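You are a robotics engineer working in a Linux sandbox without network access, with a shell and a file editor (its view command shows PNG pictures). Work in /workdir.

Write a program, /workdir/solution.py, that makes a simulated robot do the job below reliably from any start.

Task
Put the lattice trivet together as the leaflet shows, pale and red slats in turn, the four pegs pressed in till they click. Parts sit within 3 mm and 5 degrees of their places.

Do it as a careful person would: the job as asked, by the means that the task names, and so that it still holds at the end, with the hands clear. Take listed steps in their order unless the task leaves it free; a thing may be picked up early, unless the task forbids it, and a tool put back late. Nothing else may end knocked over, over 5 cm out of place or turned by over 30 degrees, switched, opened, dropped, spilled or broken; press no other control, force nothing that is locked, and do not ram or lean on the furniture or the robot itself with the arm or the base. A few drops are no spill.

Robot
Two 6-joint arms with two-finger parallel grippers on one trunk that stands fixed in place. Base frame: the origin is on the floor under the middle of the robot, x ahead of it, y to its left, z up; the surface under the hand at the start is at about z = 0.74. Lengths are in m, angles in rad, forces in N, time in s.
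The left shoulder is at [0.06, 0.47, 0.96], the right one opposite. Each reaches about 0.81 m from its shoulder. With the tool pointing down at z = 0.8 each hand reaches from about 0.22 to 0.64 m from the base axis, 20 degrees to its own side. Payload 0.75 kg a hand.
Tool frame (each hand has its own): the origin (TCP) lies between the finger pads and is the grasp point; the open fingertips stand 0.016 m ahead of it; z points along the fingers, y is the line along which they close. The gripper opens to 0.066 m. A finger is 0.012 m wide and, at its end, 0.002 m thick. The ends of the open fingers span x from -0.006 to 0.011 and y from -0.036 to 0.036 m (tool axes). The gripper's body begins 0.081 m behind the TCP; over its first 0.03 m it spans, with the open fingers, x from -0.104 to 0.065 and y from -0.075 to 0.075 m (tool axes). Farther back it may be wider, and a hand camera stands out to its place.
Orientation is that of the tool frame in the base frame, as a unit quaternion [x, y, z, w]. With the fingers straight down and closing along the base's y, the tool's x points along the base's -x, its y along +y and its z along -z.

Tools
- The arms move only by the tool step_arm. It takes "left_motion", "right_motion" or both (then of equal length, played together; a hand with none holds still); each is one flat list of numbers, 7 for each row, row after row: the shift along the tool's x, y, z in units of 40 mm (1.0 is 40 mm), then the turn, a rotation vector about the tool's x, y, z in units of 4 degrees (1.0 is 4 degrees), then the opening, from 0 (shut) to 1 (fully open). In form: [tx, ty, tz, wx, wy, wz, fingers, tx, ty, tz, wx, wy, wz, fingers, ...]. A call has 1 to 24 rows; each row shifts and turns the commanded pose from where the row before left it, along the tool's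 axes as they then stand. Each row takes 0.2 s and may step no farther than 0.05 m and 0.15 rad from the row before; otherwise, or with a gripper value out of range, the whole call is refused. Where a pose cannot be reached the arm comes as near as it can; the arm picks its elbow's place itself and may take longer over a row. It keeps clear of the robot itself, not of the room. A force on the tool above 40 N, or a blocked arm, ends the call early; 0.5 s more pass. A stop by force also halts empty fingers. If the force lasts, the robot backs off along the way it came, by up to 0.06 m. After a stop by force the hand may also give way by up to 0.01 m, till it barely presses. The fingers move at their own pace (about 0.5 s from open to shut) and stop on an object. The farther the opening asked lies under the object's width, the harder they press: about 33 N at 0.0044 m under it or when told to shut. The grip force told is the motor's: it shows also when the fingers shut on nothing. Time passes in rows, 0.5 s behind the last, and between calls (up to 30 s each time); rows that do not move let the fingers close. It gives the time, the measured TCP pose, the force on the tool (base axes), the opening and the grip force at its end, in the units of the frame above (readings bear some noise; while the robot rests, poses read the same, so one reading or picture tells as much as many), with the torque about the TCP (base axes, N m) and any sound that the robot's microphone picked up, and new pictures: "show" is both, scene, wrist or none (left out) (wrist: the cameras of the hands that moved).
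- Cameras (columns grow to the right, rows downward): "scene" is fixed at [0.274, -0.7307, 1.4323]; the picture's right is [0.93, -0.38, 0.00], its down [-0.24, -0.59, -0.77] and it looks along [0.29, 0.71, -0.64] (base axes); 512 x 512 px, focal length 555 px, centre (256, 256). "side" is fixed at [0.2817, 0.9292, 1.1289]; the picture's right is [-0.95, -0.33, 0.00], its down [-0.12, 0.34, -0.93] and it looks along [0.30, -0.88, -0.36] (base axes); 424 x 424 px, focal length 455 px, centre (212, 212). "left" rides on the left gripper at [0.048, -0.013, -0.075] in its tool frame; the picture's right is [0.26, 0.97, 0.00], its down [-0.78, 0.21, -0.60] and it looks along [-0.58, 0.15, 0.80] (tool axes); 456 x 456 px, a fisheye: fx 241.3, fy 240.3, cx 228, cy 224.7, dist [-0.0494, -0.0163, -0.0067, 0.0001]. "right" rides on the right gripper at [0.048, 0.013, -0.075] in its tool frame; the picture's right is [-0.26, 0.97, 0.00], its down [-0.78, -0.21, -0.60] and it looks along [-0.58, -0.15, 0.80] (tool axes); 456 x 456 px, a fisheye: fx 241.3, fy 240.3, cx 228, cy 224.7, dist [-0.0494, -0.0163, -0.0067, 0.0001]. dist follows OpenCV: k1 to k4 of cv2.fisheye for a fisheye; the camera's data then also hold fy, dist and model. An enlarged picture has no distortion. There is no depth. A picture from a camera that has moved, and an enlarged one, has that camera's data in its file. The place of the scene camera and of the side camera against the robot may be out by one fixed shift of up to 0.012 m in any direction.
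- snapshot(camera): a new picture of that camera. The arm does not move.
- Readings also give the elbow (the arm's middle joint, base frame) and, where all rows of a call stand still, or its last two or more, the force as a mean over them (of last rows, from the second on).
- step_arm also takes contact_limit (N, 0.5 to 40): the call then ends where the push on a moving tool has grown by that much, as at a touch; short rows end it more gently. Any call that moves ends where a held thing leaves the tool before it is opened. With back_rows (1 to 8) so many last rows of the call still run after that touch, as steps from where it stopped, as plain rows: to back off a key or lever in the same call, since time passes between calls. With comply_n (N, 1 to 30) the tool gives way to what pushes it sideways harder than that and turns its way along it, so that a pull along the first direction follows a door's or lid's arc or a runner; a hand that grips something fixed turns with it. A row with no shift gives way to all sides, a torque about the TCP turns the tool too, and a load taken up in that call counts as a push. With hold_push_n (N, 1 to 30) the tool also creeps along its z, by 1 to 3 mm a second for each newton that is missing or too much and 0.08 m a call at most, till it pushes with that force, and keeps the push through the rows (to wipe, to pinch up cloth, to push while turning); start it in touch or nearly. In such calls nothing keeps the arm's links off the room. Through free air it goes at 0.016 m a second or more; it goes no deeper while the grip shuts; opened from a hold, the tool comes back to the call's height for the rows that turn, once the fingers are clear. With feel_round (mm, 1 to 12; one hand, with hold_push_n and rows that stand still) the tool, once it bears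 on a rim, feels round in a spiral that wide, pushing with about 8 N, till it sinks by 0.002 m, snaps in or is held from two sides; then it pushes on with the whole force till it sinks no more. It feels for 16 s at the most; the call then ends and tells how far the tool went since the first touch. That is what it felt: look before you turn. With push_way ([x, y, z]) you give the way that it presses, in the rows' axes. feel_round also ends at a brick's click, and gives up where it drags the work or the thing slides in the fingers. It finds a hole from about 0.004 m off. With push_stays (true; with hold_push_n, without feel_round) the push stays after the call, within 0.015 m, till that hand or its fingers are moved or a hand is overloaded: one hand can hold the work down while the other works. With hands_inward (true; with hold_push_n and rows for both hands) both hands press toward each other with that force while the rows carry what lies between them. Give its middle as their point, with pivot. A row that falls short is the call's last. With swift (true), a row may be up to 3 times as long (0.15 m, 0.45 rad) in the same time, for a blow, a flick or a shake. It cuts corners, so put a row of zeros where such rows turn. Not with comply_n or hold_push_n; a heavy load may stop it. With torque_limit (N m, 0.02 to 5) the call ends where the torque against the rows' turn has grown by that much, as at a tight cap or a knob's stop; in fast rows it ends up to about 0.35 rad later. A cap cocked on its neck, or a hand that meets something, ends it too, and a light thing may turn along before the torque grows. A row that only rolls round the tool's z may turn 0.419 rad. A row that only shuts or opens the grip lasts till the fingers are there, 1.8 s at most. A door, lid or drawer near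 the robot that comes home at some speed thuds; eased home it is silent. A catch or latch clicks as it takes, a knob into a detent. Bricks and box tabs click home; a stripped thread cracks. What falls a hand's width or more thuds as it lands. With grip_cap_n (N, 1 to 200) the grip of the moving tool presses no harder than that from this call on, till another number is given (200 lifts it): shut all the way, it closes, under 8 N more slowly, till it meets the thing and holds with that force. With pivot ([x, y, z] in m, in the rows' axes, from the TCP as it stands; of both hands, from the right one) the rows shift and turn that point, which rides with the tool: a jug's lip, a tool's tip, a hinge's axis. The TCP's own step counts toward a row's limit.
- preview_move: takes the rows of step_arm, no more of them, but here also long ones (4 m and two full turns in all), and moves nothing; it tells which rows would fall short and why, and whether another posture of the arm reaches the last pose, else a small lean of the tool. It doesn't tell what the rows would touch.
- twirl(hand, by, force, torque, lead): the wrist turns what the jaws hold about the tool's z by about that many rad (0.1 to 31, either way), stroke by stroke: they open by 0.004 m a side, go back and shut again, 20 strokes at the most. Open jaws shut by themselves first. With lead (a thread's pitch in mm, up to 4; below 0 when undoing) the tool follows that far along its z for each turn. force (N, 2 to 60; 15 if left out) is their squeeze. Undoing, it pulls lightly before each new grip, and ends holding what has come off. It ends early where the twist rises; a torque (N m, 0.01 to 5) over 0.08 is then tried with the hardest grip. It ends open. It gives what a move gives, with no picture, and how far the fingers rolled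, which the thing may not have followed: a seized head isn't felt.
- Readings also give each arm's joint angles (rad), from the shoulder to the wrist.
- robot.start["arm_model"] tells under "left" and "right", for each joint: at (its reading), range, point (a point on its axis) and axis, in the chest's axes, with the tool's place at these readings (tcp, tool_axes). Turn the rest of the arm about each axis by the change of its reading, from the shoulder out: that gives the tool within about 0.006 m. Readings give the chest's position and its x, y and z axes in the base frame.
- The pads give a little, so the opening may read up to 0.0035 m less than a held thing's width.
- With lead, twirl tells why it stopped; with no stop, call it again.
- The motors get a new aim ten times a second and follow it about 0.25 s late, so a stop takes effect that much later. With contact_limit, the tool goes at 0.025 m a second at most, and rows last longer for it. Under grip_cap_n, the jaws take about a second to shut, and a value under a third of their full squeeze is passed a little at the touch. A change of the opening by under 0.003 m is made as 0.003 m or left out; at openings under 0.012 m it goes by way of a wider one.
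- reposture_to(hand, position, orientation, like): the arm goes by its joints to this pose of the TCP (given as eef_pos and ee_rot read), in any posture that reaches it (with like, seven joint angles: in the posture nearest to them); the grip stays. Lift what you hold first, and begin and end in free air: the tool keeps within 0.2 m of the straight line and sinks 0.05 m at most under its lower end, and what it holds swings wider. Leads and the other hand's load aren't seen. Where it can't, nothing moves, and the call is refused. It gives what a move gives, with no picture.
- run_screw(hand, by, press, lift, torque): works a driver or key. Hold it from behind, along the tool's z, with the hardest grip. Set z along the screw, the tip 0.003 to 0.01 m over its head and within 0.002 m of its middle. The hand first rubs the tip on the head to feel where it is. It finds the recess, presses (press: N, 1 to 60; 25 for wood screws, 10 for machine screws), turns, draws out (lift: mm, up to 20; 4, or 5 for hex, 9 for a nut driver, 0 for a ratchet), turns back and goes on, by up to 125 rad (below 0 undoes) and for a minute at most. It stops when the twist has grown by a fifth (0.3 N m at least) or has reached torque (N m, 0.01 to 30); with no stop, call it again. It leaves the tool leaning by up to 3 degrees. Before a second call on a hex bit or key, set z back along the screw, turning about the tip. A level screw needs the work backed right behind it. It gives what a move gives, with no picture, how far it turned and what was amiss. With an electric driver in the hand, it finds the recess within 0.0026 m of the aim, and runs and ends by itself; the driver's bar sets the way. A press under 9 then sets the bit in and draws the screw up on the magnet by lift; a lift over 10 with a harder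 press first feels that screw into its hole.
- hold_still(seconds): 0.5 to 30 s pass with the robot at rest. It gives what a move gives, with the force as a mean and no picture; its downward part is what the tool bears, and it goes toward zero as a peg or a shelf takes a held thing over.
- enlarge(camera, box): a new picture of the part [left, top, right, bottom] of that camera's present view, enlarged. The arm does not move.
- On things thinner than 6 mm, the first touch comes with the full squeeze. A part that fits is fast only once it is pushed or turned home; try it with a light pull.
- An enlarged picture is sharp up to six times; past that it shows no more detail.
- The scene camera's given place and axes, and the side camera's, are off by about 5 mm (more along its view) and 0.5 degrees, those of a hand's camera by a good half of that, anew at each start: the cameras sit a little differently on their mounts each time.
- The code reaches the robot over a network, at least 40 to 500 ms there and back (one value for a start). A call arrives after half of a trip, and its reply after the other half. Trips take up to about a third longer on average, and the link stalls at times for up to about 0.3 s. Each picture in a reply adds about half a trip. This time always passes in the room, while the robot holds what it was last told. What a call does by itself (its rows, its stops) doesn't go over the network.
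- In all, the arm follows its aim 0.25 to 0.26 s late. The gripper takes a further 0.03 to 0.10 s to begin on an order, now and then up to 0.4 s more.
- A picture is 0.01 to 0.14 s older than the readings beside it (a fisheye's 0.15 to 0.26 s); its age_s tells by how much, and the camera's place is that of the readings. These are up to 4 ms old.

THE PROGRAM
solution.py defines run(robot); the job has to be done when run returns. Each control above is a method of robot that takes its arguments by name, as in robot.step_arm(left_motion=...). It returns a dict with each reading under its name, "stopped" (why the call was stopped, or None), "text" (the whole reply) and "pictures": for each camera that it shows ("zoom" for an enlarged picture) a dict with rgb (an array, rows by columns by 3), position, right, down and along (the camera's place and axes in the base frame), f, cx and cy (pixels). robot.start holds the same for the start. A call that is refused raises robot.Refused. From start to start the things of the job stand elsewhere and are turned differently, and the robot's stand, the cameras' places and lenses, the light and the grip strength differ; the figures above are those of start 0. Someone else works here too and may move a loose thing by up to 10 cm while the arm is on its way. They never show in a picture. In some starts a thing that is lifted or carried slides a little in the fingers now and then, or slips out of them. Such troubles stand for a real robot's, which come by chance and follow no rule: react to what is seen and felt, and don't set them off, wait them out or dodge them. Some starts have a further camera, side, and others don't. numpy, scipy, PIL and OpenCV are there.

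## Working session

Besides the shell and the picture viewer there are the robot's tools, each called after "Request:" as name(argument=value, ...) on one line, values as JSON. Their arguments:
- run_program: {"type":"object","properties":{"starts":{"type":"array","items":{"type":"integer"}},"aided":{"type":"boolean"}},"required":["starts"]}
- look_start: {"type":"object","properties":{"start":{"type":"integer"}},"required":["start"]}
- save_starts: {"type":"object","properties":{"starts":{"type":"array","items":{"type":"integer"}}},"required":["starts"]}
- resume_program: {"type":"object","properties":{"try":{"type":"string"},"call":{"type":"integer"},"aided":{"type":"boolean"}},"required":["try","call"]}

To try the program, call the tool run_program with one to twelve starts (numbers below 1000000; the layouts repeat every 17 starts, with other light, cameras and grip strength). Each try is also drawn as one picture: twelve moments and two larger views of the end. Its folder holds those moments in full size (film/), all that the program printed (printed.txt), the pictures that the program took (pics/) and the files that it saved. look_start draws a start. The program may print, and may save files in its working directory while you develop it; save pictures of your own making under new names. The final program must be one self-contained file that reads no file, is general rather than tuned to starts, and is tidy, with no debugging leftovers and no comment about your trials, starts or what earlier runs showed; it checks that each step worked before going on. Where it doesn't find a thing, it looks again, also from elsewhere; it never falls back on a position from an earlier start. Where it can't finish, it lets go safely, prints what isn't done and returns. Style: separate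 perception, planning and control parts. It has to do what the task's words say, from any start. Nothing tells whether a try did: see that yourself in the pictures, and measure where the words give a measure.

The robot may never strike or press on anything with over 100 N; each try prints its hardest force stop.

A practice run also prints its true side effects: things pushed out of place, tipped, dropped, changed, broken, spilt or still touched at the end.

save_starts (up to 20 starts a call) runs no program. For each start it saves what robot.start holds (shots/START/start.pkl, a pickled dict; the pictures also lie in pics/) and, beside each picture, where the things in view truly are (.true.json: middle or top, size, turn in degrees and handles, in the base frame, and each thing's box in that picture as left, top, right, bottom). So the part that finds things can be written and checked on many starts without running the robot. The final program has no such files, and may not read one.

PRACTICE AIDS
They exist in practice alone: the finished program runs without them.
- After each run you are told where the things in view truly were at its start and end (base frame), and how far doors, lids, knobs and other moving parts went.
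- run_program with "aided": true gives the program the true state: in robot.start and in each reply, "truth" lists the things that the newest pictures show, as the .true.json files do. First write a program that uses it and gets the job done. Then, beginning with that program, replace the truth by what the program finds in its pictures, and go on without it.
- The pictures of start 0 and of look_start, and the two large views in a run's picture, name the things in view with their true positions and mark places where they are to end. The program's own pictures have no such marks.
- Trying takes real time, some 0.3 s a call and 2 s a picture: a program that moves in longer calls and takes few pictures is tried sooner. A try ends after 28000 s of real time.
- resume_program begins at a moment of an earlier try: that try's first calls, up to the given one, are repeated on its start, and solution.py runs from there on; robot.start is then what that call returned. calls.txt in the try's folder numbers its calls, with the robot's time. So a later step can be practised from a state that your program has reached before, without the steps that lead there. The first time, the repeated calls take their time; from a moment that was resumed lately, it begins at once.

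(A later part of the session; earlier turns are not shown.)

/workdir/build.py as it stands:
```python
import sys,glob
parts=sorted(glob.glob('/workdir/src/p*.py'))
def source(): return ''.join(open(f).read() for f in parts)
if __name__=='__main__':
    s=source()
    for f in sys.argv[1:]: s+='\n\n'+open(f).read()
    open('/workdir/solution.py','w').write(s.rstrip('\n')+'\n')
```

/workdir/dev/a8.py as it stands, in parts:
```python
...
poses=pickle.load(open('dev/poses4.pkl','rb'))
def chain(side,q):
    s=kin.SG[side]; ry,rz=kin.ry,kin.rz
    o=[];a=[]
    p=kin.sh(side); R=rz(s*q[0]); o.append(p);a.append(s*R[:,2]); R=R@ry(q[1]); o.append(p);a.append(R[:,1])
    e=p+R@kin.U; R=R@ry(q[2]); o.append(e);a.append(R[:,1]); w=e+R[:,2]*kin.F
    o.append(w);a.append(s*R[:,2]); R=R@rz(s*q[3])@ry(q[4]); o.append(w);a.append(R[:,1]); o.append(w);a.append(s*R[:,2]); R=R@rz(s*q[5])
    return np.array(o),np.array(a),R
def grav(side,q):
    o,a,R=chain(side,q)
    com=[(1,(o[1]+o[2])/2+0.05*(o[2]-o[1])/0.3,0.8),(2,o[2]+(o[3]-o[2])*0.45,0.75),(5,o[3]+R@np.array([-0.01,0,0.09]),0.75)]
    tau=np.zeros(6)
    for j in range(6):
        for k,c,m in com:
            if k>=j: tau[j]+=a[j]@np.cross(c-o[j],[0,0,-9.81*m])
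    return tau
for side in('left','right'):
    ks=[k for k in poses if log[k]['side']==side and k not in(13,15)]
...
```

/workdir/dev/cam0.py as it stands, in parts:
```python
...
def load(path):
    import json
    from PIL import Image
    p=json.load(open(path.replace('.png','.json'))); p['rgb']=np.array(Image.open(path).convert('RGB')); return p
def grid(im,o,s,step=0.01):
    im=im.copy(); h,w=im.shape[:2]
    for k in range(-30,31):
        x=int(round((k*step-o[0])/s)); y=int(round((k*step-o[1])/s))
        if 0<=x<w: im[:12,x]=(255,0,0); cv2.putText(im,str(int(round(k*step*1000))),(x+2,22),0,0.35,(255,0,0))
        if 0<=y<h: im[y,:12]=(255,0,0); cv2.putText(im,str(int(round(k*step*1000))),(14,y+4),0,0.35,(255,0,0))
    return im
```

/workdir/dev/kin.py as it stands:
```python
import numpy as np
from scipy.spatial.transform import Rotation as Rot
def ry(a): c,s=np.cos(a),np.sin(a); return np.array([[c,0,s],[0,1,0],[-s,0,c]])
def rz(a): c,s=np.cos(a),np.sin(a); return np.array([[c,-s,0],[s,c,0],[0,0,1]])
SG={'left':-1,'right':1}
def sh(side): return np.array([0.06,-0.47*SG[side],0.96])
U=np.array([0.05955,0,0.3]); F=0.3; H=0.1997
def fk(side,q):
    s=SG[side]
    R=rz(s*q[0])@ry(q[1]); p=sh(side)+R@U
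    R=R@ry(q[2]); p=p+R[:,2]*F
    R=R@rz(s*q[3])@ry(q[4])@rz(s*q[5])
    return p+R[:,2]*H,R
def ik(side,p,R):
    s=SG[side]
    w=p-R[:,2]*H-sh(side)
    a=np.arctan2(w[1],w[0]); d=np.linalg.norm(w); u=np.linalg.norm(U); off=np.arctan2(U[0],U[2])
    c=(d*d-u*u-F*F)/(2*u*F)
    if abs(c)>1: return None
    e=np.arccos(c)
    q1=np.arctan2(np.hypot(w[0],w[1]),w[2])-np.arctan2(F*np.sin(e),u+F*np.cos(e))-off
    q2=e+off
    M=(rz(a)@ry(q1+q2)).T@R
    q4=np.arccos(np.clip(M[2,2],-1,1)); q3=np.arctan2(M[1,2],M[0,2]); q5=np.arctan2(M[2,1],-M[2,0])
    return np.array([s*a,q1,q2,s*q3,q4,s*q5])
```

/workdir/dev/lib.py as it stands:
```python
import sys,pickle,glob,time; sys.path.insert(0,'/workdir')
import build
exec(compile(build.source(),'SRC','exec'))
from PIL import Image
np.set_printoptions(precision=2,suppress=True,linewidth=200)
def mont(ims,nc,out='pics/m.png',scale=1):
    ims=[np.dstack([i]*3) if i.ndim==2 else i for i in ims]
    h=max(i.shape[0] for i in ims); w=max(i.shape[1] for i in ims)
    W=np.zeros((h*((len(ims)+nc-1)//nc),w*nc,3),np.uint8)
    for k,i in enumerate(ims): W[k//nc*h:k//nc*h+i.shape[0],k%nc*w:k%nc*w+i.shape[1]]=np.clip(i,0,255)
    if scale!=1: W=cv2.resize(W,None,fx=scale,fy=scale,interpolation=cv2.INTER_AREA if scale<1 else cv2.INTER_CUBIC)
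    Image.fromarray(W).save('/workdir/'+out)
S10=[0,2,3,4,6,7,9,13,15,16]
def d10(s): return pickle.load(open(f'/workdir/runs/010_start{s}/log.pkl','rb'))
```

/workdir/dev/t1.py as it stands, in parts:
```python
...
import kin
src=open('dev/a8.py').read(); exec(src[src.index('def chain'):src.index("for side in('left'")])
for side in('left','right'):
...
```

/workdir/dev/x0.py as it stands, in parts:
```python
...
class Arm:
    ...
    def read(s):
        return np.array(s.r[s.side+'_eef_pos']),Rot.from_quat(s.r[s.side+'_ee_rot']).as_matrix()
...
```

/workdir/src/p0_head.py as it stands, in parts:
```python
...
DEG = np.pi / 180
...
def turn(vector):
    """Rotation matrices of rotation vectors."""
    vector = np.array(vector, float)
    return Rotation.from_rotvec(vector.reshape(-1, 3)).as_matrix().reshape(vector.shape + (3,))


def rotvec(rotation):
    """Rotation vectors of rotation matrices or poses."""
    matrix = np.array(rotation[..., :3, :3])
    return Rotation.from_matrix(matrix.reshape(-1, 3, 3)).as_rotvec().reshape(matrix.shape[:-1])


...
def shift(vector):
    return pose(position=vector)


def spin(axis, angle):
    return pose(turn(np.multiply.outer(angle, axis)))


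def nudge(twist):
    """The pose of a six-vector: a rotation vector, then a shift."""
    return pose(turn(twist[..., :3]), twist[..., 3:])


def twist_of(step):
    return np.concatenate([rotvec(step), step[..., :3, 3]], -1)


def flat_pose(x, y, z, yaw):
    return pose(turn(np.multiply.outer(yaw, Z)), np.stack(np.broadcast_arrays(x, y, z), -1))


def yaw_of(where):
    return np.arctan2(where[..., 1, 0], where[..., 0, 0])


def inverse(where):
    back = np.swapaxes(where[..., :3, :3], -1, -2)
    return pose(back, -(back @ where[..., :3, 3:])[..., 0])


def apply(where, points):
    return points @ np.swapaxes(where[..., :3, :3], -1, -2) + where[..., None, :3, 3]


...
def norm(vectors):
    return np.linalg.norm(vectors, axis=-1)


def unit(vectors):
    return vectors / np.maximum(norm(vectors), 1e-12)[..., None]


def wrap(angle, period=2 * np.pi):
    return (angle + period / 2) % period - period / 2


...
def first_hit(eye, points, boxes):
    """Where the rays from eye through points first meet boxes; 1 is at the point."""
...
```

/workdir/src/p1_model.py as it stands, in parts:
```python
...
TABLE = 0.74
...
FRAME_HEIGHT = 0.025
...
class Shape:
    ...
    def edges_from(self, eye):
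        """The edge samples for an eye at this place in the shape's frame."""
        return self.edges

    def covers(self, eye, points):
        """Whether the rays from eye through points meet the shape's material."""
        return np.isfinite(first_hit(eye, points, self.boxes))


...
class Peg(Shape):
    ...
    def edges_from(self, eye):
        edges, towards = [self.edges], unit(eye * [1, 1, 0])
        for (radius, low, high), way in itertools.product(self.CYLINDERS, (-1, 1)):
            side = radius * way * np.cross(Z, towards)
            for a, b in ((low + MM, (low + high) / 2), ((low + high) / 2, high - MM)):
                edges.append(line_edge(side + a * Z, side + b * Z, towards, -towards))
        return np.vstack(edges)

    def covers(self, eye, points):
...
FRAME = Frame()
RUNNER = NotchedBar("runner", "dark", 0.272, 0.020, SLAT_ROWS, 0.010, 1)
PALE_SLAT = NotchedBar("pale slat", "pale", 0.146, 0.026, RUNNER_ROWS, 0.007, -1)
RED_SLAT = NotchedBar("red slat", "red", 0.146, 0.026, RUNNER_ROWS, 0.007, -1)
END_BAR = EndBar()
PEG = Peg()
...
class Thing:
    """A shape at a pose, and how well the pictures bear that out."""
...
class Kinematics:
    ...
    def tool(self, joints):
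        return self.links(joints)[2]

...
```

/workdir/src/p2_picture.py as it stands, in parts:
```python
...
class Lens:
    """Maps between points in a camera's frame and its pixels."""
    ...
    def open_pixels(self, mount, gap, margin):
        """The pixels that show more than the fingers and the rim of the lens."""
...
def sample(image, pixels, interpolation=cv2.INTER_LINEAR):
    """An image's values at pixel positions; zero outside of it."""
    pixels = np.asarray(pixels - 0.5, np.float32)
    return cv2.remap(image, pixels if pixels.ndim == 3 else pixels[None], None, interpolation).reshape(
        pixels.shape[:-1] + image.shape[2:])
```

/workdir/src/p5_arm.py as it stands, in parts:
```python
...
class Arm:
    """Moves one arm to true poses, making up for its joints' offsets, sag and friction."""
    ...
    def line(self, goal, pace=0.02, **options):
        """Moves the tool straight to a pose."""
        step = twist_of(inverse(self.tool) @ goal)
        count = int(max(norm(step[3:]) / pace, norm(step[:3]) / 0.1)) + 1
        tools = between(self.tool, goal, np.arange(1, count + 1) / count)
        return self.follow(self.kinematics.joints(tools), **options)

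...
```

View /workdir/pics/m.png

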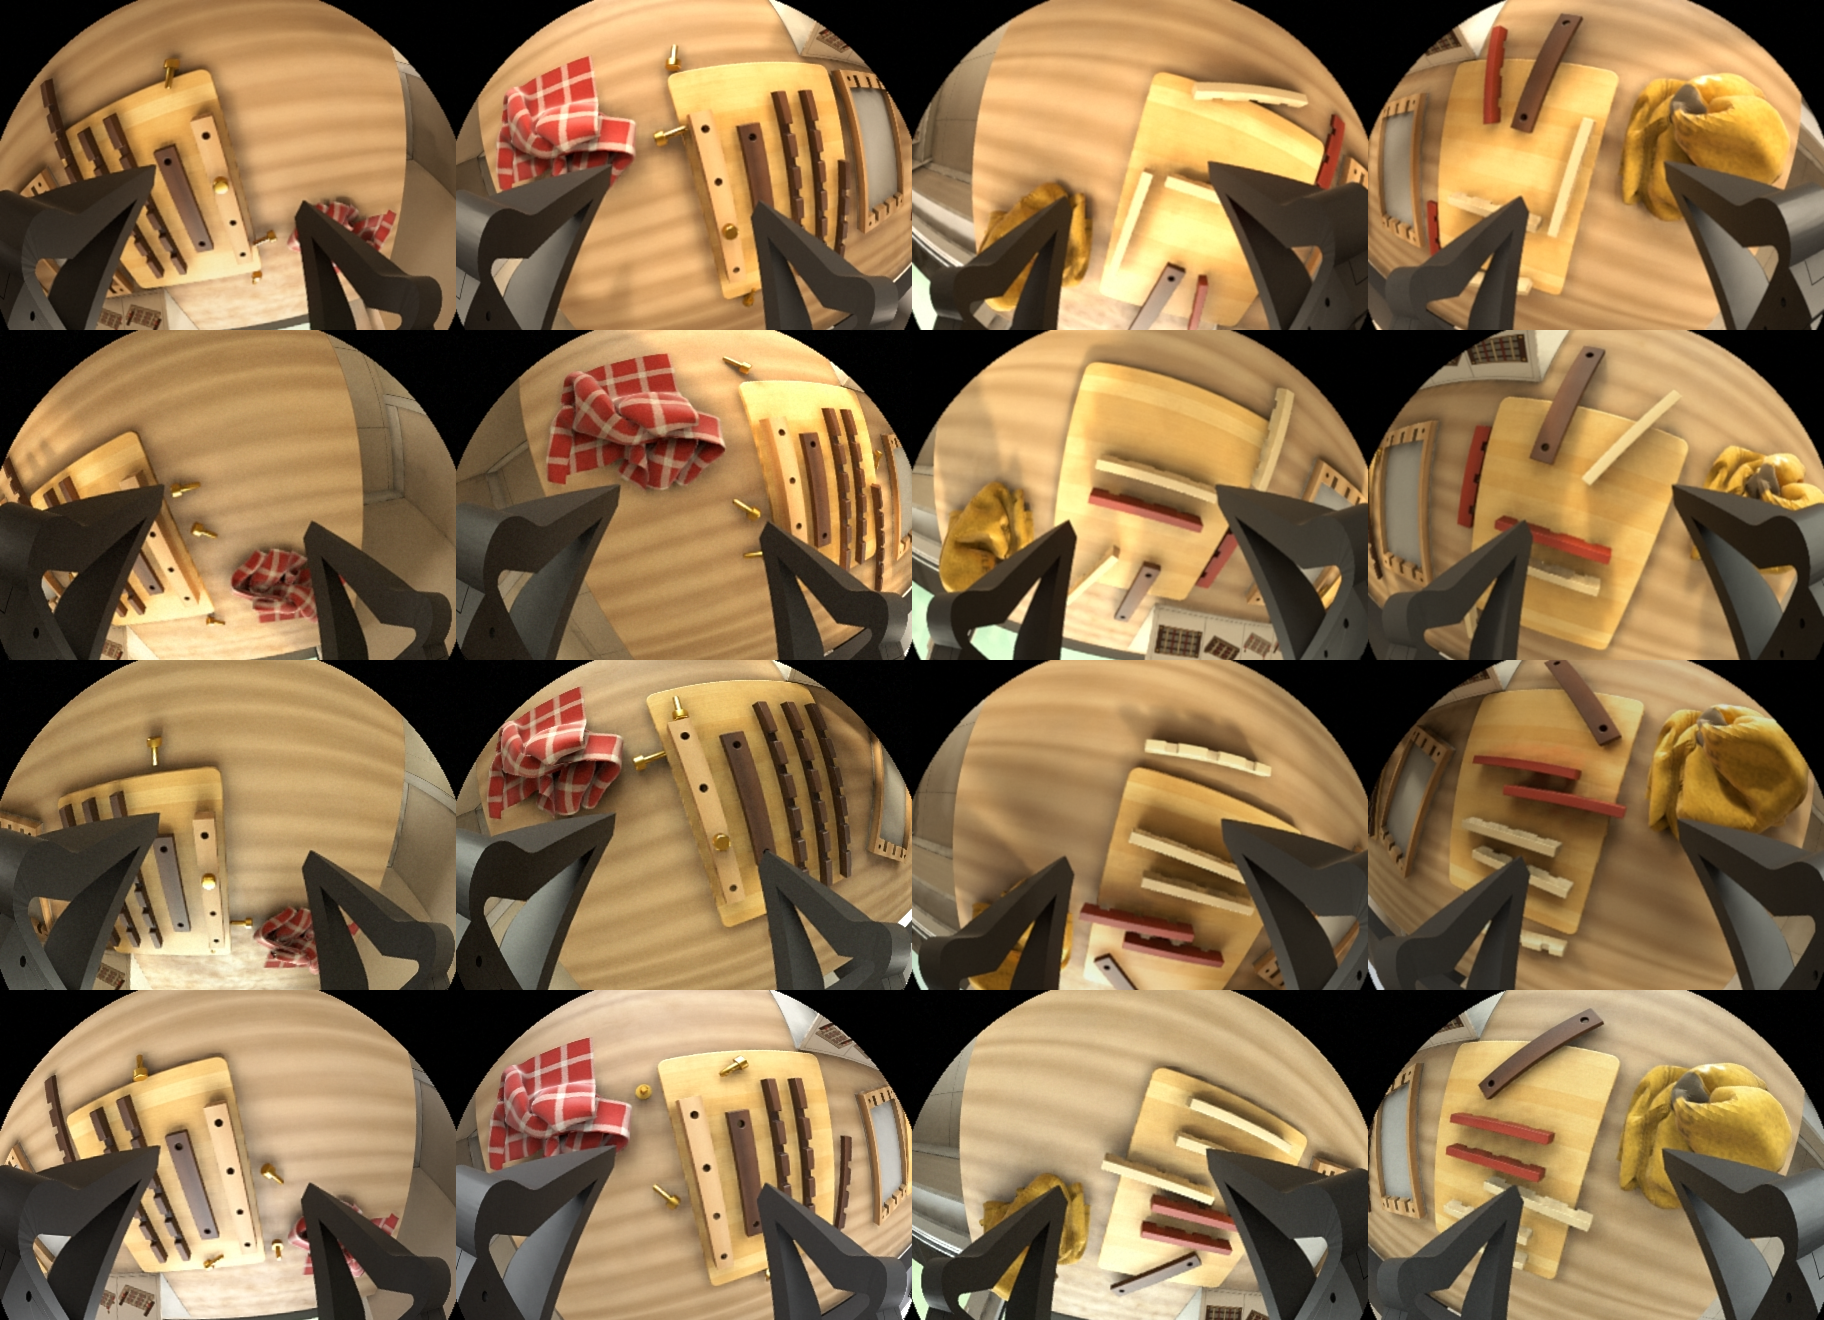

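```bash
cd /workdir/src && cat >> p2_picture.py <<'E'
# How much a pixel looks like each material, as weights of its log red, green and blue.
CUES = {
    "grey": (-1.0, 0.0, 1.0),
    "dark": (-0.8, -0.5, 0.4),
    "red": (1.0, -1.6, 0.5),
    "pale": (-1.5, 1.0, 1.1),
    "brass": (0.3, 0.7, -1.3),
}


class Picture:
    """A hand camera's picture. Its pose follows the arm's latest calibration."""

    def __init__(self, arm, data, calibrated=True):
        self.arm, self.read_joints, self.lens = arm, arm.read_joints, Lens(data)
        self.rgb = data["rgb"]
        self.light = cv2.GaussianBlur((self.rgb.astype(np.float32) / 255) ** 2.2, (0, 0), 0.7)
        self.log = np.log(cv2.GaussianBlur(self.rgb.astype(np.float32), (0, 0), 0.7) + 12)
        margin = self.lens.focal[0] * (0.017 if calibrated else 0.06)
        self.usable = self.lens.open_pixels(arm.mount, arm.gap, margin).astype(np.uint8)
        self.cues = {material: self.log @ np.float32(weights) for material, weights in CUES.items()}

    @property
    def pose(self):
        return self.arm.kinematics.tool(self.read_joints + self.arm.offsets) @ self.arm.mount

    def pixels(self, points):
        return self.lens.project(apply(inverse(self.pose), points))

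    def shows(self, points):
        return sample(self.usable, self.pixels(points), cv2.INTER_NEAREST) > 0


# =============================================================================
# Perception: fitting a shape's edges
# =============================================================================

class EdgeSamples:
    """The edges of a shape that a picture should show, and where it does show them."""

    def __init__(self, picture, shape, where, around):
        self.picture, self.material = picture, shape.material
        self.to_camera = inverse(picture.pose) @ where
        eye = inverse(self.to_camera)[:3, 3]
        edges = shape.edges_from(eye)
        facing = [((eye - edges[:, :3]) * edges[:, i:i + 3]).sum(1) >= 0 for i in (6, 9)]
        edges = edges[np.where(edges[:, 12] > 0, facing[0] | facing[1], facing[0] & facing[1])]
        edges = edges[first_hit(eye, edges[:, :3], shape.boxes + np.array([[3e-4], [-3e-4]])) > 1]
        self.whole_length = edges[:, 13].sum()
        seen = picture.shows(apply(where, edges[:, :3])) if len(edges) else np.zeros(0, bool)
        for other in around:
            to_other = inverse(other.pose) @ where
            grown = other.shape.boxes + np.array([[-4e-4], [4e-4]])
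            seen &= first_hit(apply(to_other, eye[None])[0], apply(to_other, edges[:, :3]), grown) > 1
        self.points, tangents, self.lengths = edges[seen, :3], edges[seen, 3:6], edges[seen, 13]
        across = np.cross(tangents, unit(eye - self.points))
        self.lengths = self.lengths * norm(across)
        across = unit(across)
        self.pixels = self.project(self.points)
        along = unit(self.project(self.points + 1e-4 * tangents) - self.pixels)
        moved = (self.project(self.points + 1e-4 * across) - self.pixels) / 1e-4
        normals = moved - along * (moved * along).sum(1)[:, None]
        self.normals, self.scales = unit(normals), norm(normals)
        self.jacobian = np.c_[np.cross(self.points, across), across] * self.scales[:, None]
        sides = [shape.covers(eye, self.points + way * 8e-4 * across) for way in (1, -1)]
        self.polarity = sides[0].astype(int) - sides[1]

    def project(self, points):
        return self.picture.lens.project(apply(self.to_camera, points))

    def search(self, width, by_material):
        """Offset and strength of the picture's edge near each sample."""
        step = max(0.5, width / 5)
        offsets = np.arange(-int(3 * width / step) - 3, int(3 * width / step) + 4) * step
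        lines = self.pixels[:, None] + offsets[None, :, None] * self.normals[:, None]
        if by_material:
            slope = np.gradient(sample(self.picture.cues[self.material], lines), axis=1)
            slope = np.maximum(slope * self.polarity[:, None], 0)
        else:
            light = sample(self.picture.light, lines)
            slope = 0.4 * norm(np.gradient(light, axis=1) / (light.mean(1, keepdims=True) + 0.01))
        slope = slope / step * sample(self.picture.usable, lines, cv2.INTER_NEAREST)
        weights = (slope * np.exp(-0.25 * (offsets / width) ** 2)) ** 4
        return (weights @ offsets) / (weights.sum(1) + 1e-30), weights.max(1) ** 0.25

    def contrast(self):
        """How much more the shape's side of each sample looks like its material."""
        steps = np.array([-2.2, 2.2])[None, :, None] * self.normals[:, None]
        cue = sample(self.picture.cues[self.material], self.pixels[:, None] + steps)
        return (cue[:, 1] - cue[:, 0]) * self.polarity


def widths_from(pixels):
    """Ever narrower search widths for a first guess that may be this far off."""
    return list(np.geomspace(max(pixels, 2), 1.7, int(4 * np.log(max(pixels, 2) / 1.7)) + 2)) + [1.4, 1.2, 1.2]


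def fit_edges(pictures, guess, pixels, spread, around=(), axes=np.eye(3)):
    """Fits a thing to pictures; spread is the guess's doubt in turn and shift along axes."""
    shape, where = guess.shape, guess.pose
    into_axes = np.kron(np.eye(2), axes.T @ where[:3, :3]) / np.asarray(spread)[:, None]
    prior = into_axes.T @ into_axes
    for width in widths_from(pixels):
        information, pull = prior.copy(), prior @ twist_of(inverse(where) @ guess.pose)
        found = []
        for picture in pictures:
            edges = EdgeSamples(picture, shape, where, around)
            if len(edges.points) > 5:
                offsets, strengths = edges.search(width, width > 1.5)
                found.append((edges, offsets, np.minimum(strengths / 0.05, 1)))
        if not found:
            return Thing(shape, guess.pose, 0)
        jacobian = np.vstack([edges.jacobian for edges, _, _ in found])
        offsets, strengths = [np.concatenate([item[i] for item in found]) for i in (1, 2)]
        step = np.zeros(6)
        for robustness in (1.5, 0.6, 0.35):
            misses = offsets - jacobian @ step
            weighted = jacobian.T * strengths / (1 + (misses / (robustness * width)) ** 2) / (0.8 * width) ** 2
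            step = np.linalg.solve(information + weighted @ jacobian, pull + weighted @ offsets)
        where = where @ nudge(step)
    matches = strengths * np.exp(-(misses / 0.8) ** 2)
    lengths = np.concatenate([edges.lengths for edges, _, _ in found])
    outline = np.concatenate([edges.polarity != 0 for edges, _, _ in found]) * lengths
    contrast = np.concatenate([np.clip(edges.contrast() / 0.12, 0, 1) for edges, _, _ in found])
    thing = Thing(shape, where, outline @ (np.sqrt(matches) * contrast) / (outline.sum() + 1e-9))
    thing.evidence = lengths @ (matches - 0.35)
    thing.seen = max(edges.lengths.sum() / edges.whole_length for edges, _, _ in found)
    thing.information = weighted @ jacobian
    return thing


# =============================================================================
# Perception: finding things on the table
# =============================================================================

MAP_CORNER, MAP_CELL, MAP_SHAPE = np.array([0.10, -0.70]), 0.002, (400, 700)


def map_points(height):
    rows, columns = np.indices(MAP_SHAPE) * MAP_CELL
    return np.dstack([rows + MAP_CORNER[0], columns + MAP_CORNER[1], np.full(MAP_SHAPE, height)])


def from_above(picture, image, height):
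    """An image of a picture laid onto a level plane, and where it holds there."""
    points = map_points(height)
    pixels = picture.pixels(points)
    steep = unit(picture.pose[:3, 3] - points)[..., 2] > 0.55
    return sample(image, pixels), sample(picture.usable, pixels, cv2.INTER_NEAREST) * steep.astype(np.float32)


def stencil(half_sizes, yaw, reach):
    """A turned rectangle on the map's grid."""
    rows, columns = (np.indices((2 * reach + 1,) * 2) - reach) * MAP_CELL
    local = np.dstack([rows, columns]) @ turn(yaw * Z)[:2, :2]
    return np.clip((half_sizes - np.abs(local)) / MAP_CELL + 0.5, 0, 1).prod(-1).astype(np.float32)


def peaks(scores, least, count, apart):
    """The cells of the best scores that lie apart from each other."""
    best = (scores > least) & (scores == cv2.dilate(scores, np.ones((2 * int(apart / MAP_CELL) + 1,) * 2)))
    return sorted(map(tuple, np.argwhere(best)), key=lambda cell: -scores[cell])[:count]


def find_rectangles(cue, holds, half_sizes, border, least, count, apart):
    """Places (x, y, yaw) where a rectangle on the map stands out from its border."""
    half_sizes = np.asarray(half_sizes)
    reach = int(norm(half_sizes + border) / MAP_CELL) + 1
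    rows, columns = np.nonzero(holds)
    if not len(rows):
        return []
    window = np.s_[rows.min():rows.max() + 1, columns.min():columns.max() + 1]
    layers = np.dstack([cue * holds, holds])[window]
    yaws = np.linspace(0, np.pi, int(np.pi * half_sizes[0] / min(border, half_sizes[1]) / 1.2) + 1, endpoint=False)
    scores = []
    for yaw in yaws:
        inner = stencil(half_sizes, yaw, reach)
        means, shares = [], 1
        for kernel in (inner, stencil(half_sizes + border, yaw, reach) - inner):
            total = cv2.filter2D(layers, -1, kernel / kernel.sum(), borderType=cv2.BORDER_CONSTANT)
            means.append(total[..., 0] / np.maximum(total[..., 1], 0.05))
            shares = np.minimum(shares, total[..., 1])
        scores.append((means[0] - means[1]) * np.clip(1.4 * shares - 0.3, 0, 1))
    corner = MAP_CORNER + np.array([rows.min(), columns.min()]) * MAP_CELL
    return [(*(corner + np.array(cell) * MAP_CELL), yaws[np.argmax([score[cell] for score in scores])])
            for cell in peaks(np.max(scores, 0), least, count, apart)]


def find_frame(picture, contents=()):
    """The frame as one picture shows it, or None; contents are the parts in its own frame."""
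    cue, holds = from_above(picture, picture.cues["grey"], TABLE + 0.012)
    found = []
    for x, y, yaw in find_rectangles(cue, holds, FRAME.INNER, 0.016, 0.05, 3, 0.04):
        frame = Thing(FRAME, flat_pose(x, y, TABLE + FRAME_HEIGHT, yaw))
        for pixels in (14, 4):
            frame = fit_frame([picture], frame.pose, pixels, contents)
        found.append(frame)
    return max((frame for frame in found if is_sure(frame)), key=lambda frame: frame.evidence, default=None)


def fit_frame(pictures, where, pixels, contents=(), around=(), spread=(0.06,) * 3 + (0.02,) * 3):
    around = [Thing(part.shape, where @ part.pose) for part in contents] + list(around)
    return fit_edges(pictures, Thing(FRAME, where), pixels, spread, around)


def is_sure(thing):
    return thing.score > 0.6 and thing.seen > 0.3


E
cd /workdir; cat >> dev/lib.py <<'E'
class FakeRobot: pass
def fake_arms(s):
    R=FakeRobot(); R.start=pickle.load(open(f'/workdir/shots/{s}/start.pkl','rb'))
    return {k:Arm(R,k) for k in('left','right')}
def pic_of(arms,d,cal=True):
    a=arms[d['side']]; a.reply=d['r']; return Picture(a,d['pic'],cal)
def draw(p,things,scale=1,around=(),im=None):
    im=cv2.resize(p.rgb if im is None else im,None,fx=scale,fy=scale,interpolation=cv2.INTER_CUBIC).copy()
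    for t in things:
        e=EdgeSamples(p,t.shape,t.pose,around)
        for (u,v),pol in zip(e.pixels*scale,e.polarity): im[max(0,int(v-.5)):int(v+1.5),max(0,int(u-.5)):int(u+1.5)]=(0,0,255) if pol else (0,200,0)
    return im
E
cat > dev/c2.py <<'E'
from lib import *
out={};ims=[]
for s in S10:
    D=d10(s); arms=fake_arms(s); line=[]; out[s]=[]
    for k,d in enumerate(D['log']):
        if d['tag'] not in('frame','survey'): continue
        p=pic_of(arms,d,False); t=time.time(); f=find_frame(p); t=time.time()-t
        line.append(d['tag'][0]+(f'{f.score:.2f}/{f.seen:.1f}' if f else '-'))
        if f: out[s].append((k,d['side'],p.read_joints,inverse(p.pose)@f.pose,f.information,f.score,f.seen))
        if d['tag']=='frame' and (not f or f.score<0.7): ims.append(draw(p,[f] if f else []))
    print(s,' '.join(line),round(t,2))
pickle.dump(out,open('dev/frames10.pkl','wb'))
if ims: mont(ims[:12],4)
E
python3 dev/c2.py
```

```text
0 s- s- s0.85/0.8 s0.84/0.3 f0.87/0.6 f0.85/0.8 f0.83/0.6 f0.84/0.9 f0.89/0.6 f0.75/0.7 f0.94/0.8 s- s- s0.91/0.6 s0.95/0.6 f0.87/0.6 f0.81/0.8 f0.88/0.7 f0.71/0.7 f0.87/0.6 f0.87/0.8 f0.89/0.6 0.44
2 s- s0.81/0.7 s0.78/0.7 s0.89/0.7 f0.91/0.6 f0.89/0.8 f0.84/0.7 f0.76/0.8 f0.88/0.6 f0.80/0.7 f0.91/0.7 s- s- s- s0.97/0.4 f0.81/0.6 f0.77/0.7 f0.90/0.8 f0.79/0.8 f0.81/0.6 f0.88/0.8 f0.86/0.6 0.41
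3 s- s0.68/0.4 s0.76/0.7 s0.92/0.7 f0.85/0.6 f0.95/0.6 f0.75/0.5 f0.88/0.8 f0.89/0.5 f0.74/0.6 f0.87/0.6 s- s- s0.79/0.7 s0.88/0.7 f- f0.86/0.6 f- f0.83/0.5 f- f0.83/0.7 f- 0.35
4 s- s- s0.89/0.6 s- f0.81/0.6 f0.84/0.7 f0.89/0.6 f0.91/0.8 f0.83/0.6 f0.66/0.8 f0.85/0.7 s- s- s0.78/0.8 s0.80/0.7 f0.84/0.7 f0.75/0.8 f0.83/0.7 f0.76/0.8 f0.84/0.7 f0.80/0.8 f0.83/0.7 0.47
6 s- s- s0.88/0.7 s0.83/0.6 f0.90/0.6 f0.92/0.8 f0.88/0.6 f0.91/0.9 f0.92/0.7 f0.86/0.8 f0.92/0.8 s- s- s0.91/0.6 s0.88/0.6 f0.86/0.7 f0.90/0.7 f0.87/0.7 f0.76/0.8 f0.92/0.6 f0.90/0.8 f0.92/0.7 0.36
7 s- s0.66/0.6 s0.76/0.5 s- f0.86/0.6 f0.84/0.8 f0.81/0.7 f0.87/0.9 f0.84/0.6 f0.86/0.8 f0.90/0.8 s- s0.97/0.4 s0.75/0.7 s0.80/0.8 f0.89/0.7 f0.90/0.8 f0.91/0.7 f0.79/0.8 f0.91/0.7 f0.76/0.8 f0.89/0.7 0.37
9 s- s- s0.92/0.5 s- f0.86/0.6 f0.94/0.7 f0.83/0.6 f0.91/0.8 f0.90/0.6 f0.90/0.7 f0.86/0.6 s- s- s0.81/0.5 s0.61/0.6 f0.82/0.6 f0.77/0.7 f0.88/0.8 f0.83/0.8 f0.81/0.6 f0.84/0.8 f0.93/0.8 0.39
13 s- s- s0.95/0.5 s- f0.90/0.5 f0.76/0.8 f0.85/0.7 f0.89/0.8 f0.87/0.7 f0.91/0.8 f0.85/0.7 s- s- s0.83/0.7 s0.94/0.6 f0.86/0.7 f0.92/0.8 f0.85/0.7 f0.66/0.8 f0.88/0.7 f0.91/0.8 f0.82/0.6 0.48
15 s- s- s0.87/0.5 s- f0.88/0.6 f0.74/0.7 f0.85/0.7 f0.83/0.7 f0.86/0.6 f0.74/0.8 f0.83/0.6 s- s- s0.80/0.6 s0.97/0.5 f0.88/0.6 f0.75/0.7 f0.85/0.8 f0.78/0.8 f0.82/0.6 f0.78/0.8 f0.76/0.7 0.43
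16 s- s- s0.88/0.7 s0.73/0.5 f0.91/0.6 f0.93/0.8 f0.88/0.8 f0.93/0.8 f0.90/0.6 f0.86/0.8 f0.93/0.8 s- s- s0.89/0.6 s0.91/0.7 f0.89/0.7 f0.80/0.7 f0.83/0.6 f0.83/0.8 f0.81/0.6 f0.82/0.8 f0.80/0.6 0.52
```

```bash
cd /workdir/src && cat > p3_calib.py <<'E'
# =============================================================================
# Perception: calibrating the arms on the frame
# =============================================================================

class Sighting:
    """The frame as one picture showed it, while it stood at its stay'th place."""

    JOINT_DOUBT = 0.0012

    def __init__(self, picture, frame, stay):
        self.arm, self.read_joints, self.stay = picture.arm, picture.read_joints, stay
        self.in_camera = inverse(picture.pose) @ frame.pose
        tools = self.arm.kinematics.tool(self.read_joints + self.arm.offsets + self.JOINT_DOUBT * np.eye(6))
        swings = twist_of(inverse(frame.pose) @ tools @ self.arm.mount @ self.in_camera)
        covariance = 4 * np.linalg.inv(frame.information + np.eye(6)) + swings.T @ swings + 2e-8 * np.eye(6)
        self.weight = np.linalg.cholesky(np.linalg.inv(covariance)).T

    @property
    def pose(self):
        return self.arm.kinematics.tool(self.read_joints + self.arm.offsets) @ self.arm.mount @ self.in_camera


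def calibrate(arms, sightings):
    """Sets the arms' joint offsets and camera mounts; gives the frame's places and each sighting's misfit."""
    doubt = np.r_[np.full(6, 0.025), np.full(3, 0.005), np.full(3, 0.003)]
    stays = sorted({sighting.stay for sighting in sightings})
    stay_of = np.array([stays.index(sighting.stay) for sighting in sightings])
    arm_of = np.array([arms.index(sighting.arm) for sighting in sightings])
    joints, in_camera, weights = [np.array([getattr(sighting, name) for sighting in sightings])
                                  for name in ("read_joints", "in_camera", "weight")]

    def unpack(values):
        x, y, yaw = values[24:].reshape(-1, 3).T
        return values[:24].reshape(2, 12) * doubt, flat_pose(x, y, TABLE + FRAME_HEIGHT, yaw)

    def misfits(values):
        corrections, places = unpack(values)
        cameras = np.zeros((len(sightings), 4, 4))
        for i, arm in enumerate(arms):
            tools = arm.kinematics.tool(joints[arm_of == i] + corrections[i, :6])
            cameras[arm_of == i] = tools @ arm.nominal_mount @ nudge(corrections[i, 6:])
        errors = twist_of(inverse(places[stay_of]) @ cameras @ in_camera)
        errors[:, 2] = wrap(errors[:, 2], np.pi)
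        return (weights @ errors[..., None])[..., 0]

    firsts = [sightings[list(stay_of).index(i)].pose for i in range(len(stays))]
    values = np.r_[np.zeros(24), np.ravel([[*first[:2, 3], yaw_of(first)] for first in firsts])]
    for loss in ("soft_l1", "cauchy"):
        values = least_squares(lambda v: np.r_[misfits(v).ravel(), v[:24]], values, loss=loss, f_scale=2.5,
                               x_scale="jac", max_nfev=40).x
    corrections, places = unpack(values)
    for arm, correction in zip(arms, corrections):
        arm.offsets, arm.mount = correction[:6], arm.nominal_mount @ nudge(correction[6:])
    return dict(zip(stays, places)), norm(misfits(values))


E
sed -i '/errors\[:, 2\] = wrap/d' p3_calib.py
cd /workdir; cat >> dev/lib.py <<'E'
def align(where,ref):
    return where@spin(Z,np.pi) if where[:3,0]@ref[:3,0]<0 else where
def cal10(s,D=None,verbose=False,only=None):
    D=D or d10(s); arms=fake_arms(s); F=pickle.load(open('/workdir/dev/frames10.pkl','rb'))[s]; S=[]; ref=None
    for k,side,q,T,info,sc,seen in F:
        if only and not only(k,side): continue
        p=pic_of(arms,D['log'][k],False); w=p.pose@T
        if ref is None: ref=w
        if w[:3,0]@ref[:3,0]<0:
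            w=w@spin(Z,np.pi); A=np.diag([-1,-1,1,-1,-1,1.]); info=A@info@A
        f=Thing(FRAME,w); f.information=info
        S.append(Sighting(p,f,int(s==3 and np.linalg.norm(w[:2,3]-[.517,-.034])<.045)))
    t=time.time(); places,mis=calibrate(list(arms.values()),S)
    if verbose:
        tf=[t for t in D['truth'] if 'frame' in t['name']][0]
        print(s,round(time.time()-t,2),'frame err',(places[0][:2,3]-tf['centre'][:2])*1000,round(wrap(yaw_of(places[0])-tf['yaw']*DEG,np.pi)/DEG,1),'mis',np.round(mis).astype(int))
        for a in arms.values(): print('   ',a.offsets*1000,twist_of(inverse(a.nominal_mount)@a.mount)*1000)
        E=np.array([twist_of(inverse(places[x.stay])@x.pose) for x in S]); print('    rms',E.std(0)*1000)
    return D,arms,places,S
E
cat > dev/c3.py <<'E'
from lib import *
C={}
for s in S10:
    D,arms,places,S=cal10(s,verbose=True); C[s]={k:(a.offsets,a.mount) for k,a in arms.items()},places
pickle.dump(C,open('dev/cal10.pkl','wb'))
E
python3 dev/c3.py
```

```text
0 0.19 frame err [-0.32  2.9 ] 0.5 mis [2 1 1 1 2 2 1 1 3 2 1 1 2 1 2 1 2 1]
    [-11.23  -0.43   2.02   6.83  16.71 -31.89] [ 0.05 -2.65 -1.02  2.54 -0.02 -0.14]
    [ 16.02   2.45  -5.05 -23.66 -14.53  -5.66] [-1.14  5.21  2.65  3.42  0.23  3.93]
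    rms [5.33 5.   2.13 0.4  0.46 0.72]
2 0.26 frame err [ 2.63 -9.23] -0.7 mis [4 1 1 2 0 1 1 2 2 2 1 1 1 1 1 1 1 2]
    [-30.48  -4.15  -2.91 126.13 -26.09  29.67] [ 2.52 -1.23 -2.21  0.21  0.11 -1.85]
    [-16.91  -1.97   3.07   1.06  34.1  -47.3 ] [ 4.14 -4.47 -4.65 -2.31 -0.71  1.4 ]
    rms [10.13  2.28  1.9   0.52  0.3   0.57]
3 0.22 frame err [ 4.47 -3.02] -0.0 mis [ 4  1  1 79  1  1  1  1  2  2  2  1  1  1  1]
    [  7.78   5.23  -6.99  -7.59 -23.69 -14.13] [ 4.86 -2.07 -0.89  0.41 -0.98 -2.63]
    [ -3.33  -3.96   7.54  -9.97 -13.13  21.  ] [-1.47 -2.   -0.76  1.46 -0.51 -5.17]
    rms [ 4.44  8.68  2.28  6.14 11.99  1.38]
4 0.15 frame err [-5.79  2.32] 0.3 mis [2 2 1 2 1 2 1 1 2 1 1 2 1 1 0 2 1]
    [ -9.79   1.75   2.56   5.47  41.85 -23.74] [ 2.94 -3.05 -1.46  2.1   1.1   1.35]
    [ 13.67   2.58  -9.45 -20.14  29.13  11.42] [-0.07  0.59  1.14 -0.81 -0.33  0.28]
    rms [2.98 2.75 1.05 0.29 0.47 0.7 ]
6 0.15 frame err [-3.77 -0.07] -0.4 mis [2 1 2 1 0 1 1 1 0 1 1 1 0 0 0 0 1 1]
    [  7.58   0.62  -1.6  -22.19  22.24 -17.18] [ 0.38 -1.92 -0.89  1.75 -1.03  0.06]
    [ -2.17   1.65  -3.43   6.86  24.72 -31.4 ] [-2.37 -2.86 -3.78  1.08  1.1   0.01]
    rms [2.37 2.19 0.76 0.17 0.16 0.27]
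7 0.3 frame err [3.57 1.03] 0.0 mis [345  10   0   1   1   1   0   1   1   2   1   1   1   1   1   1   0   1   1]
    [ -4.12   2.85  -9.84   2.15   9.09 -12.22] [-0.57 -3.44 -1.34 -3.14  1.83 -0.59]
    [ 12.44  -4.12   7.92 -24.9  -36.85 -33.55] [-1.58 -3.72 -3.99 -1.34  1.97 -1.17]
    rms [ 7.95 16.36 20.34 31.23 66.43  2.2 ]
9 0.21 frame err [-3.36 -0.97] -0.9 mis [ 2  1  2  1  1  1  2  1  2 26  2  1  2  1  1  2  1]
    [ 26.68   3.31  -2.42 -69.04   4.33  -4.79] [-5.09 -2.76 -1.55 -1.1  -1.71  2.48]
    [-21.78  -3.43   5.93  59.81  16.51 -19.19] [ 1.91  2.27  0.9  -0.77 -2.11 -0.51]
    rms [ 6.19 24.97  6.74  0.73  0.58  3.48]
13 0.18 frame err [-1.85 -2.15] 0.1 mis [2 1 1 1 1 1 1 1 1 1 1 1 1 1 1 1 1]
    [  9.88   0.7   -2.13 -13.29   1.01  30.26] [ 0.09 -1.67 -2.68  0.78  0.18  8.21]
    [ 19.79   5.79  -7.   -63.57  21.39  40.22] [ 5.71  1.01  1.89  1.89  1.63 -6.39]
    rms [3.18 2.53 1.14 0.3  0.62 0.87]
15 0.22 frame err [0.54 2.31] 0.3 mis [1 1 1 1 1 1 1 1 5 1 1 0 1 1 2 1 1]
    [  0.21  -1.68   2.76 -10.14   2.06 -37.93] [ 5.91 -1.97  0.27 -1.89  3.22  1.5 ]
    [-26.8   -5.82   7.13  80.4   -3.21 -30.26] [-0.06  0.09 -0.79 -2.38 -0.91  4.17]
    rms [9.65 5.51 2.3  0.32 0.54 1.2 ]
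16 0.19 frame err [-2.26 -4.07] -0.2 mis [  1 416   1   1   1   1   1   1   1   2   2   2   2   2   1   2   2   2]
    [-7.46 -4.54  5.65 40.27 -7.58 21.39] [-0.59 -3.96 -3.56 -2.1   0.82 -0.23]
    [ -6.63  -3.83  14.55  -9.67  18.38 -15.58] [ 3.76  1.02 -0.41  2.83  0.79 -1.61]
    rms [14.18  3.68 58.17 15.47 76.78  1.5 ]
```

```bash
cd /workdir; cat >> dev/lib.py <<'E'
SH={'long dark runner':RUNNER,'pale slat':PALE_SLAT,'red slat':RED_SLAT,'end bar':END_BAR,'brass peg':PEG}
def true_things(truth,only_flat=True):
    out=[]
    for t in truth:
        if t['name'] in SH and (not only_flat or (t['tilt']==0 and t['name']!='brass peg')):
            x=Thing(SH[t['name']],flat_pose(*t['centre'],t['yaw']*DEG+(np.pi/2 if t['name']=='end bar' else 0))); x.tilt=t['tilt']; out.append(x)
    return out
def load_cal(s):
    arms=fake_arms(s); c,places=pickle.load(open('/workdir/dev/cal10.pkl','rb'))[s]
    for k,a in arms.items(): a.offsets,a.mount=c[k]
    return d10(s),arms,places
E
cat > dev/c4.py <<'E'
from lib import *
out={};ims=[];col={}
for s in S10:
    D,arms,places=load_cal(s); TT=true_things(D['truth']); out[s]=[]; E={'left':[],'right':[]}
    for k,d in enumerate(D['log']):
        p=pic_of(arms,d)
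        for i,t in enumerate(TT):
            if p.shows(t.points).mean()<0.9 or norm(p.pose[:3,3]-t.position)>0.3 or unit(p.pose[:3,3]-t.position)[2]<.8: continue
            f=fit_edges([p],t,8,(.03,)*3+(.01,)*3,[o for o in TT if o is not t])
            f=fit_edges([p],f,2,(.06,)*3+(.01,)*3,[o for o in TT if o is not t])
            col.setdefault(t.shape.name,[]).append(f.score)
            if f.score>0.6:
                out[s].append((k,d['side'],p.read_joints,inverse(p.pose)@f.pose,f.information,i,t.pose))
                E[d['side']].append(np.r_[f.position-t.position,rotvec(inverse(t.pose)@f.pose)]*1000)
            elif len(ims)<12: ims.append(draw(p,[f])[:330])
    for k,e in E.items():
        if e: print(s,k[0],len(e),np.round(np.median(e,0),1),np.round(np.std(e,0),1))
for k,v in col.items(): print(k,len(v),np.percentile(v,[5,25,50,75]))
pickle.dump(out,open('dev/parts10.pkl','wb'))
mont(ims,4)
E
python3 dev/c4.py
```

```text
0 l 7 [-1.8  3.5  0.4  4.  -9.1  5.6] [ 0.8  0.3  1.  29.3  6.1  4.5]
0 r 8 [ 2.7  3.1  0.2 21.4 -0.2 10.8] [ 2.1  3.3  7.2 47.6 21.6  4.3]
2 l 9 [ 5.3 -8.8  3.  -6.4 -1.  -7.8] [ 0.8  0.8  0.8 36.2  4.3  5.8]
2 r 10 [ -2.6  -8.9  -0.7   7.7  -0.7 -11. ] [ 1.9  1.   1.5 38.  24.2  6.5]
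3 l 5 [ 5.7 -2.7  1.1 -8.8 -1.8 -7. ] [  0.9   1.1   2.  101.8  19.6   4.4]
3 r 9 [ 2.3 -3.4 -0.5 -6.9  6.3 -3.9] [ 2.3  1.   2.5 57.5 23.1  4.3]
4 l 5 [-7.6  4.2 -0.1  4.7 11.7  5.8] [ 0.2  0.5  0.9 11.1  8.1  2.4]
4 r 7 [ -3.4   3.4  -1.  -29.6   6.2   3.2] [ 1.4  2.7  2.9 57.8 35.4  6.2]
6 l 5 [-3.8  0.1 -0.4 -6.  -4.5 -1.7] [ 0.2  0.4  0.9 55.9  4.1  1.4]
6 r 7 [ -3.8  -0.   -0.7 -11.6   8.5  -1.1] [ 0.5  1.9  0.9 29.2 38.5  8.2]
7 l 5 [ 2.2  1.3  1.9  5.2 -0.4  6.2] [ 0.4  0.7  0.6 66.4  5.6  1.3]
7 r 5 [ 4.6  1.2 -1.8  0.8 -3.8  8.3] [ 1.2  1.9  5.2 50.2  5.6  1.8]
9 l 9 [-0.8  0.7 -0.1 18.   5.  -5.5] [ 0.6  0.7  0.8 60.9 11.1  2.8]
9 r 4 [ -4.5   0.4  -1.5 -11.1  20.3  -6.8] [ 0.8  0.6  1.7 41.2 25.   7.9]
13 l 7 [-0.2 -2.7  0.7 -2.2  0.  -1.2] [ 0.5  0.3  0.9 29.7  3.1  4.8]
13 r 8 [ -2.3  -2.1  -2.3  15.4 -17.6  -4.9] [ 1.5  0.4  1.4 57.3 39.6 10. ]
15 l 9 [-0.5  2.9  0.6 23.1  1.6  2.8] [ 0.3  0.3  0.8 11.5  5.3  0.9]
15 r 7 [-0.9  2.9 -2.3 37.2  2.8 -1.1] [ 1.6  0.8  3.6 45.1 54.3  7.1]
16 r 2 [ -5.6  -2.1  -6.3  17.1 -25.3  -4. ] [ 0.2  4.9  4.3 16.2 10.5  2.3]
runner 45 [0.78 0.89 0.92 0.97]
end bar 20 [0.75 0.94 0.95 0.96]
pale slat 43 [0.88 0.94 0.97 0.98]
red slat 21 [0.83 0.91 0.94 0.96]
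```

```bash
cd /workdir; cat > dev/c5.py <<'E'
from lib import *
import kin
src=open('dev/a8.py').read(); exec(src[src.index('def chain'):src.index("for side in('left'")])
P10=pickle.load(open('dev/parts10.pkl','rb'))
res={}
for s in [0,2,4,6,7,9,13,15,16]:
    D,arms,places,S=cal10(s); _,mis=calibrate(list(arms.values()),S); S=[x for x,m in zip(S,mis) if m<6]
    tf=[t for t in D['truth'] if 'frame' in t['name']][0]
    F=align(flat_pose(*tf['centre'][:2],.765,tf['yaw']*DEG),places[0])
    obs=[(x.arm.side,x.read_joints,x.in_camera,x.weight,0) for x in S]; objs=[F]; idx={}
    for k,side,q,T,info,i,Tt in P10[s]:
        if i not in idx: idx[i]=len(objs); objs.append(Tt)
        cov=9*np.linalg.inv(info+np.eye(6))+np.diag([.05,.01,.003,.0006,.0006,.001])**2
        obs.append((side,q,T,np.linalg.cholesky(np.linalg.inv(cov)).T,idx[i]))
    objs=np.array(objs); sd=np.array([o[0]=='right' for o in obs]).astype(int); Q=np.array([o[1] for o in obs]); TC=np.array([o[2] for o in obs]); W=np.array([o[3] for o in obs]); oi=np.array([o[4] for o in obs])
    tau=np.array([grav(o[0],o[1]) for o in obs]); A=list(arms.values())
    def f(x,mode):
        c=x[:60].reshape(2,30); cams=np.zeros((len(obs),4,4))
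        for i,a in enumerate(A):
            m=sd==i; dq=c[i,:6]*.04
            if 'c' in mode: dq=dq+c[i,12:18]*tau[m]*np.array([0,.003,.005,.05,.05,.1])
            if 'b' in mode: dq=dq+c[i,12:18]*np.tanh(tau[m]/0.02)*np.array([0,0,0,.01,.01,.01])
            if 'g' in mode: dq=dq+c[i,18:24]*.01*(Q[m]-Q[m].mean(0))
            T=a.kinematics.tool(Q[m]+dq)
            if 's' in mode: T=shift(a.kinematics.shoulder)@nudge(c[i,24:30]*np.array([.005,.005,.005,.003,.003,.003]))@shift(-a.kinematics.shoulder)@T
            cams[m]=T@a.nominal_mount@nudge(c[i,6:12]*np.array([.005]*3+[.003]*3))
        o=x[60:].reshape(-1,3); O=objs@flat_pose(o[:,0]*3e-4,o[:,1]*3e-4,0,o[:,2]*.005)
        return np.r_[(W@twist_of(inverse(O[oi])@cams@TC)[...,None]).ravel(),x]
    line=[]
    for mode in('','c','b','g','s'):
        r=least_squares(f,np.zeros(60+3*len(objs)),args=(mode,),loss='soft_l1',f_scale=2,max_nfev=15); line.append(round(2*r.cost)); 
        if mode=='': dq=r.x[:60].reshape(2,30)[:,:6]*40
    print(s,len(obs)*6,line,dq.round().astype(int).tolist())
E
python3 dev/c5.py
```

```text
0 198 [211, 201, 204, 190, 178] [[-8, 5, -7, 7, 17, -35], [12, -4, 7, -25, -16, -2]]
2 222 [256, 236, 249, 178, 91] [[-43, -23, 26, 125, -30, 24], [-7, 10, -20, 3, 37, -47]]
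4 174 [162, 124, 142, 100, 55] [[-10, 14, -17, 5, 41, -27], [4, 5, -14, -21, 30, 6]]
6 180 [75, 60, 66, 60, 38] [[5, 7, -13, -21, 24, -19], [-7, 8, -13, 7, 25, -38]]
7 162 [111, 93, 99, 79, 44] [[1, -2, -3, 0, 8, -7], [14, -8, 17, -26, -37, -32]]
9 174 [115, 98, 101, 84, 72] [[23, 8, -8, -65, 5, -6], [-22, 7, -8, 56, 19, -21]]
13 192 [74, 69, 71, 67, 56] [[6, -1, 0, -14, 1, 29], [21, 9, -15, -63, 22, 41]]
15 198 [89, 79, 80, 77, 64] [[3, -1, 2, -7, 0, -40], [-30, -2, 6, 80, -3, -31]]
16 114 [89, 65, 77, 62, 41] [[-14, -6, 9, 40, -8, 21], [-5, 3, 0, -8, 19, -20]]
```

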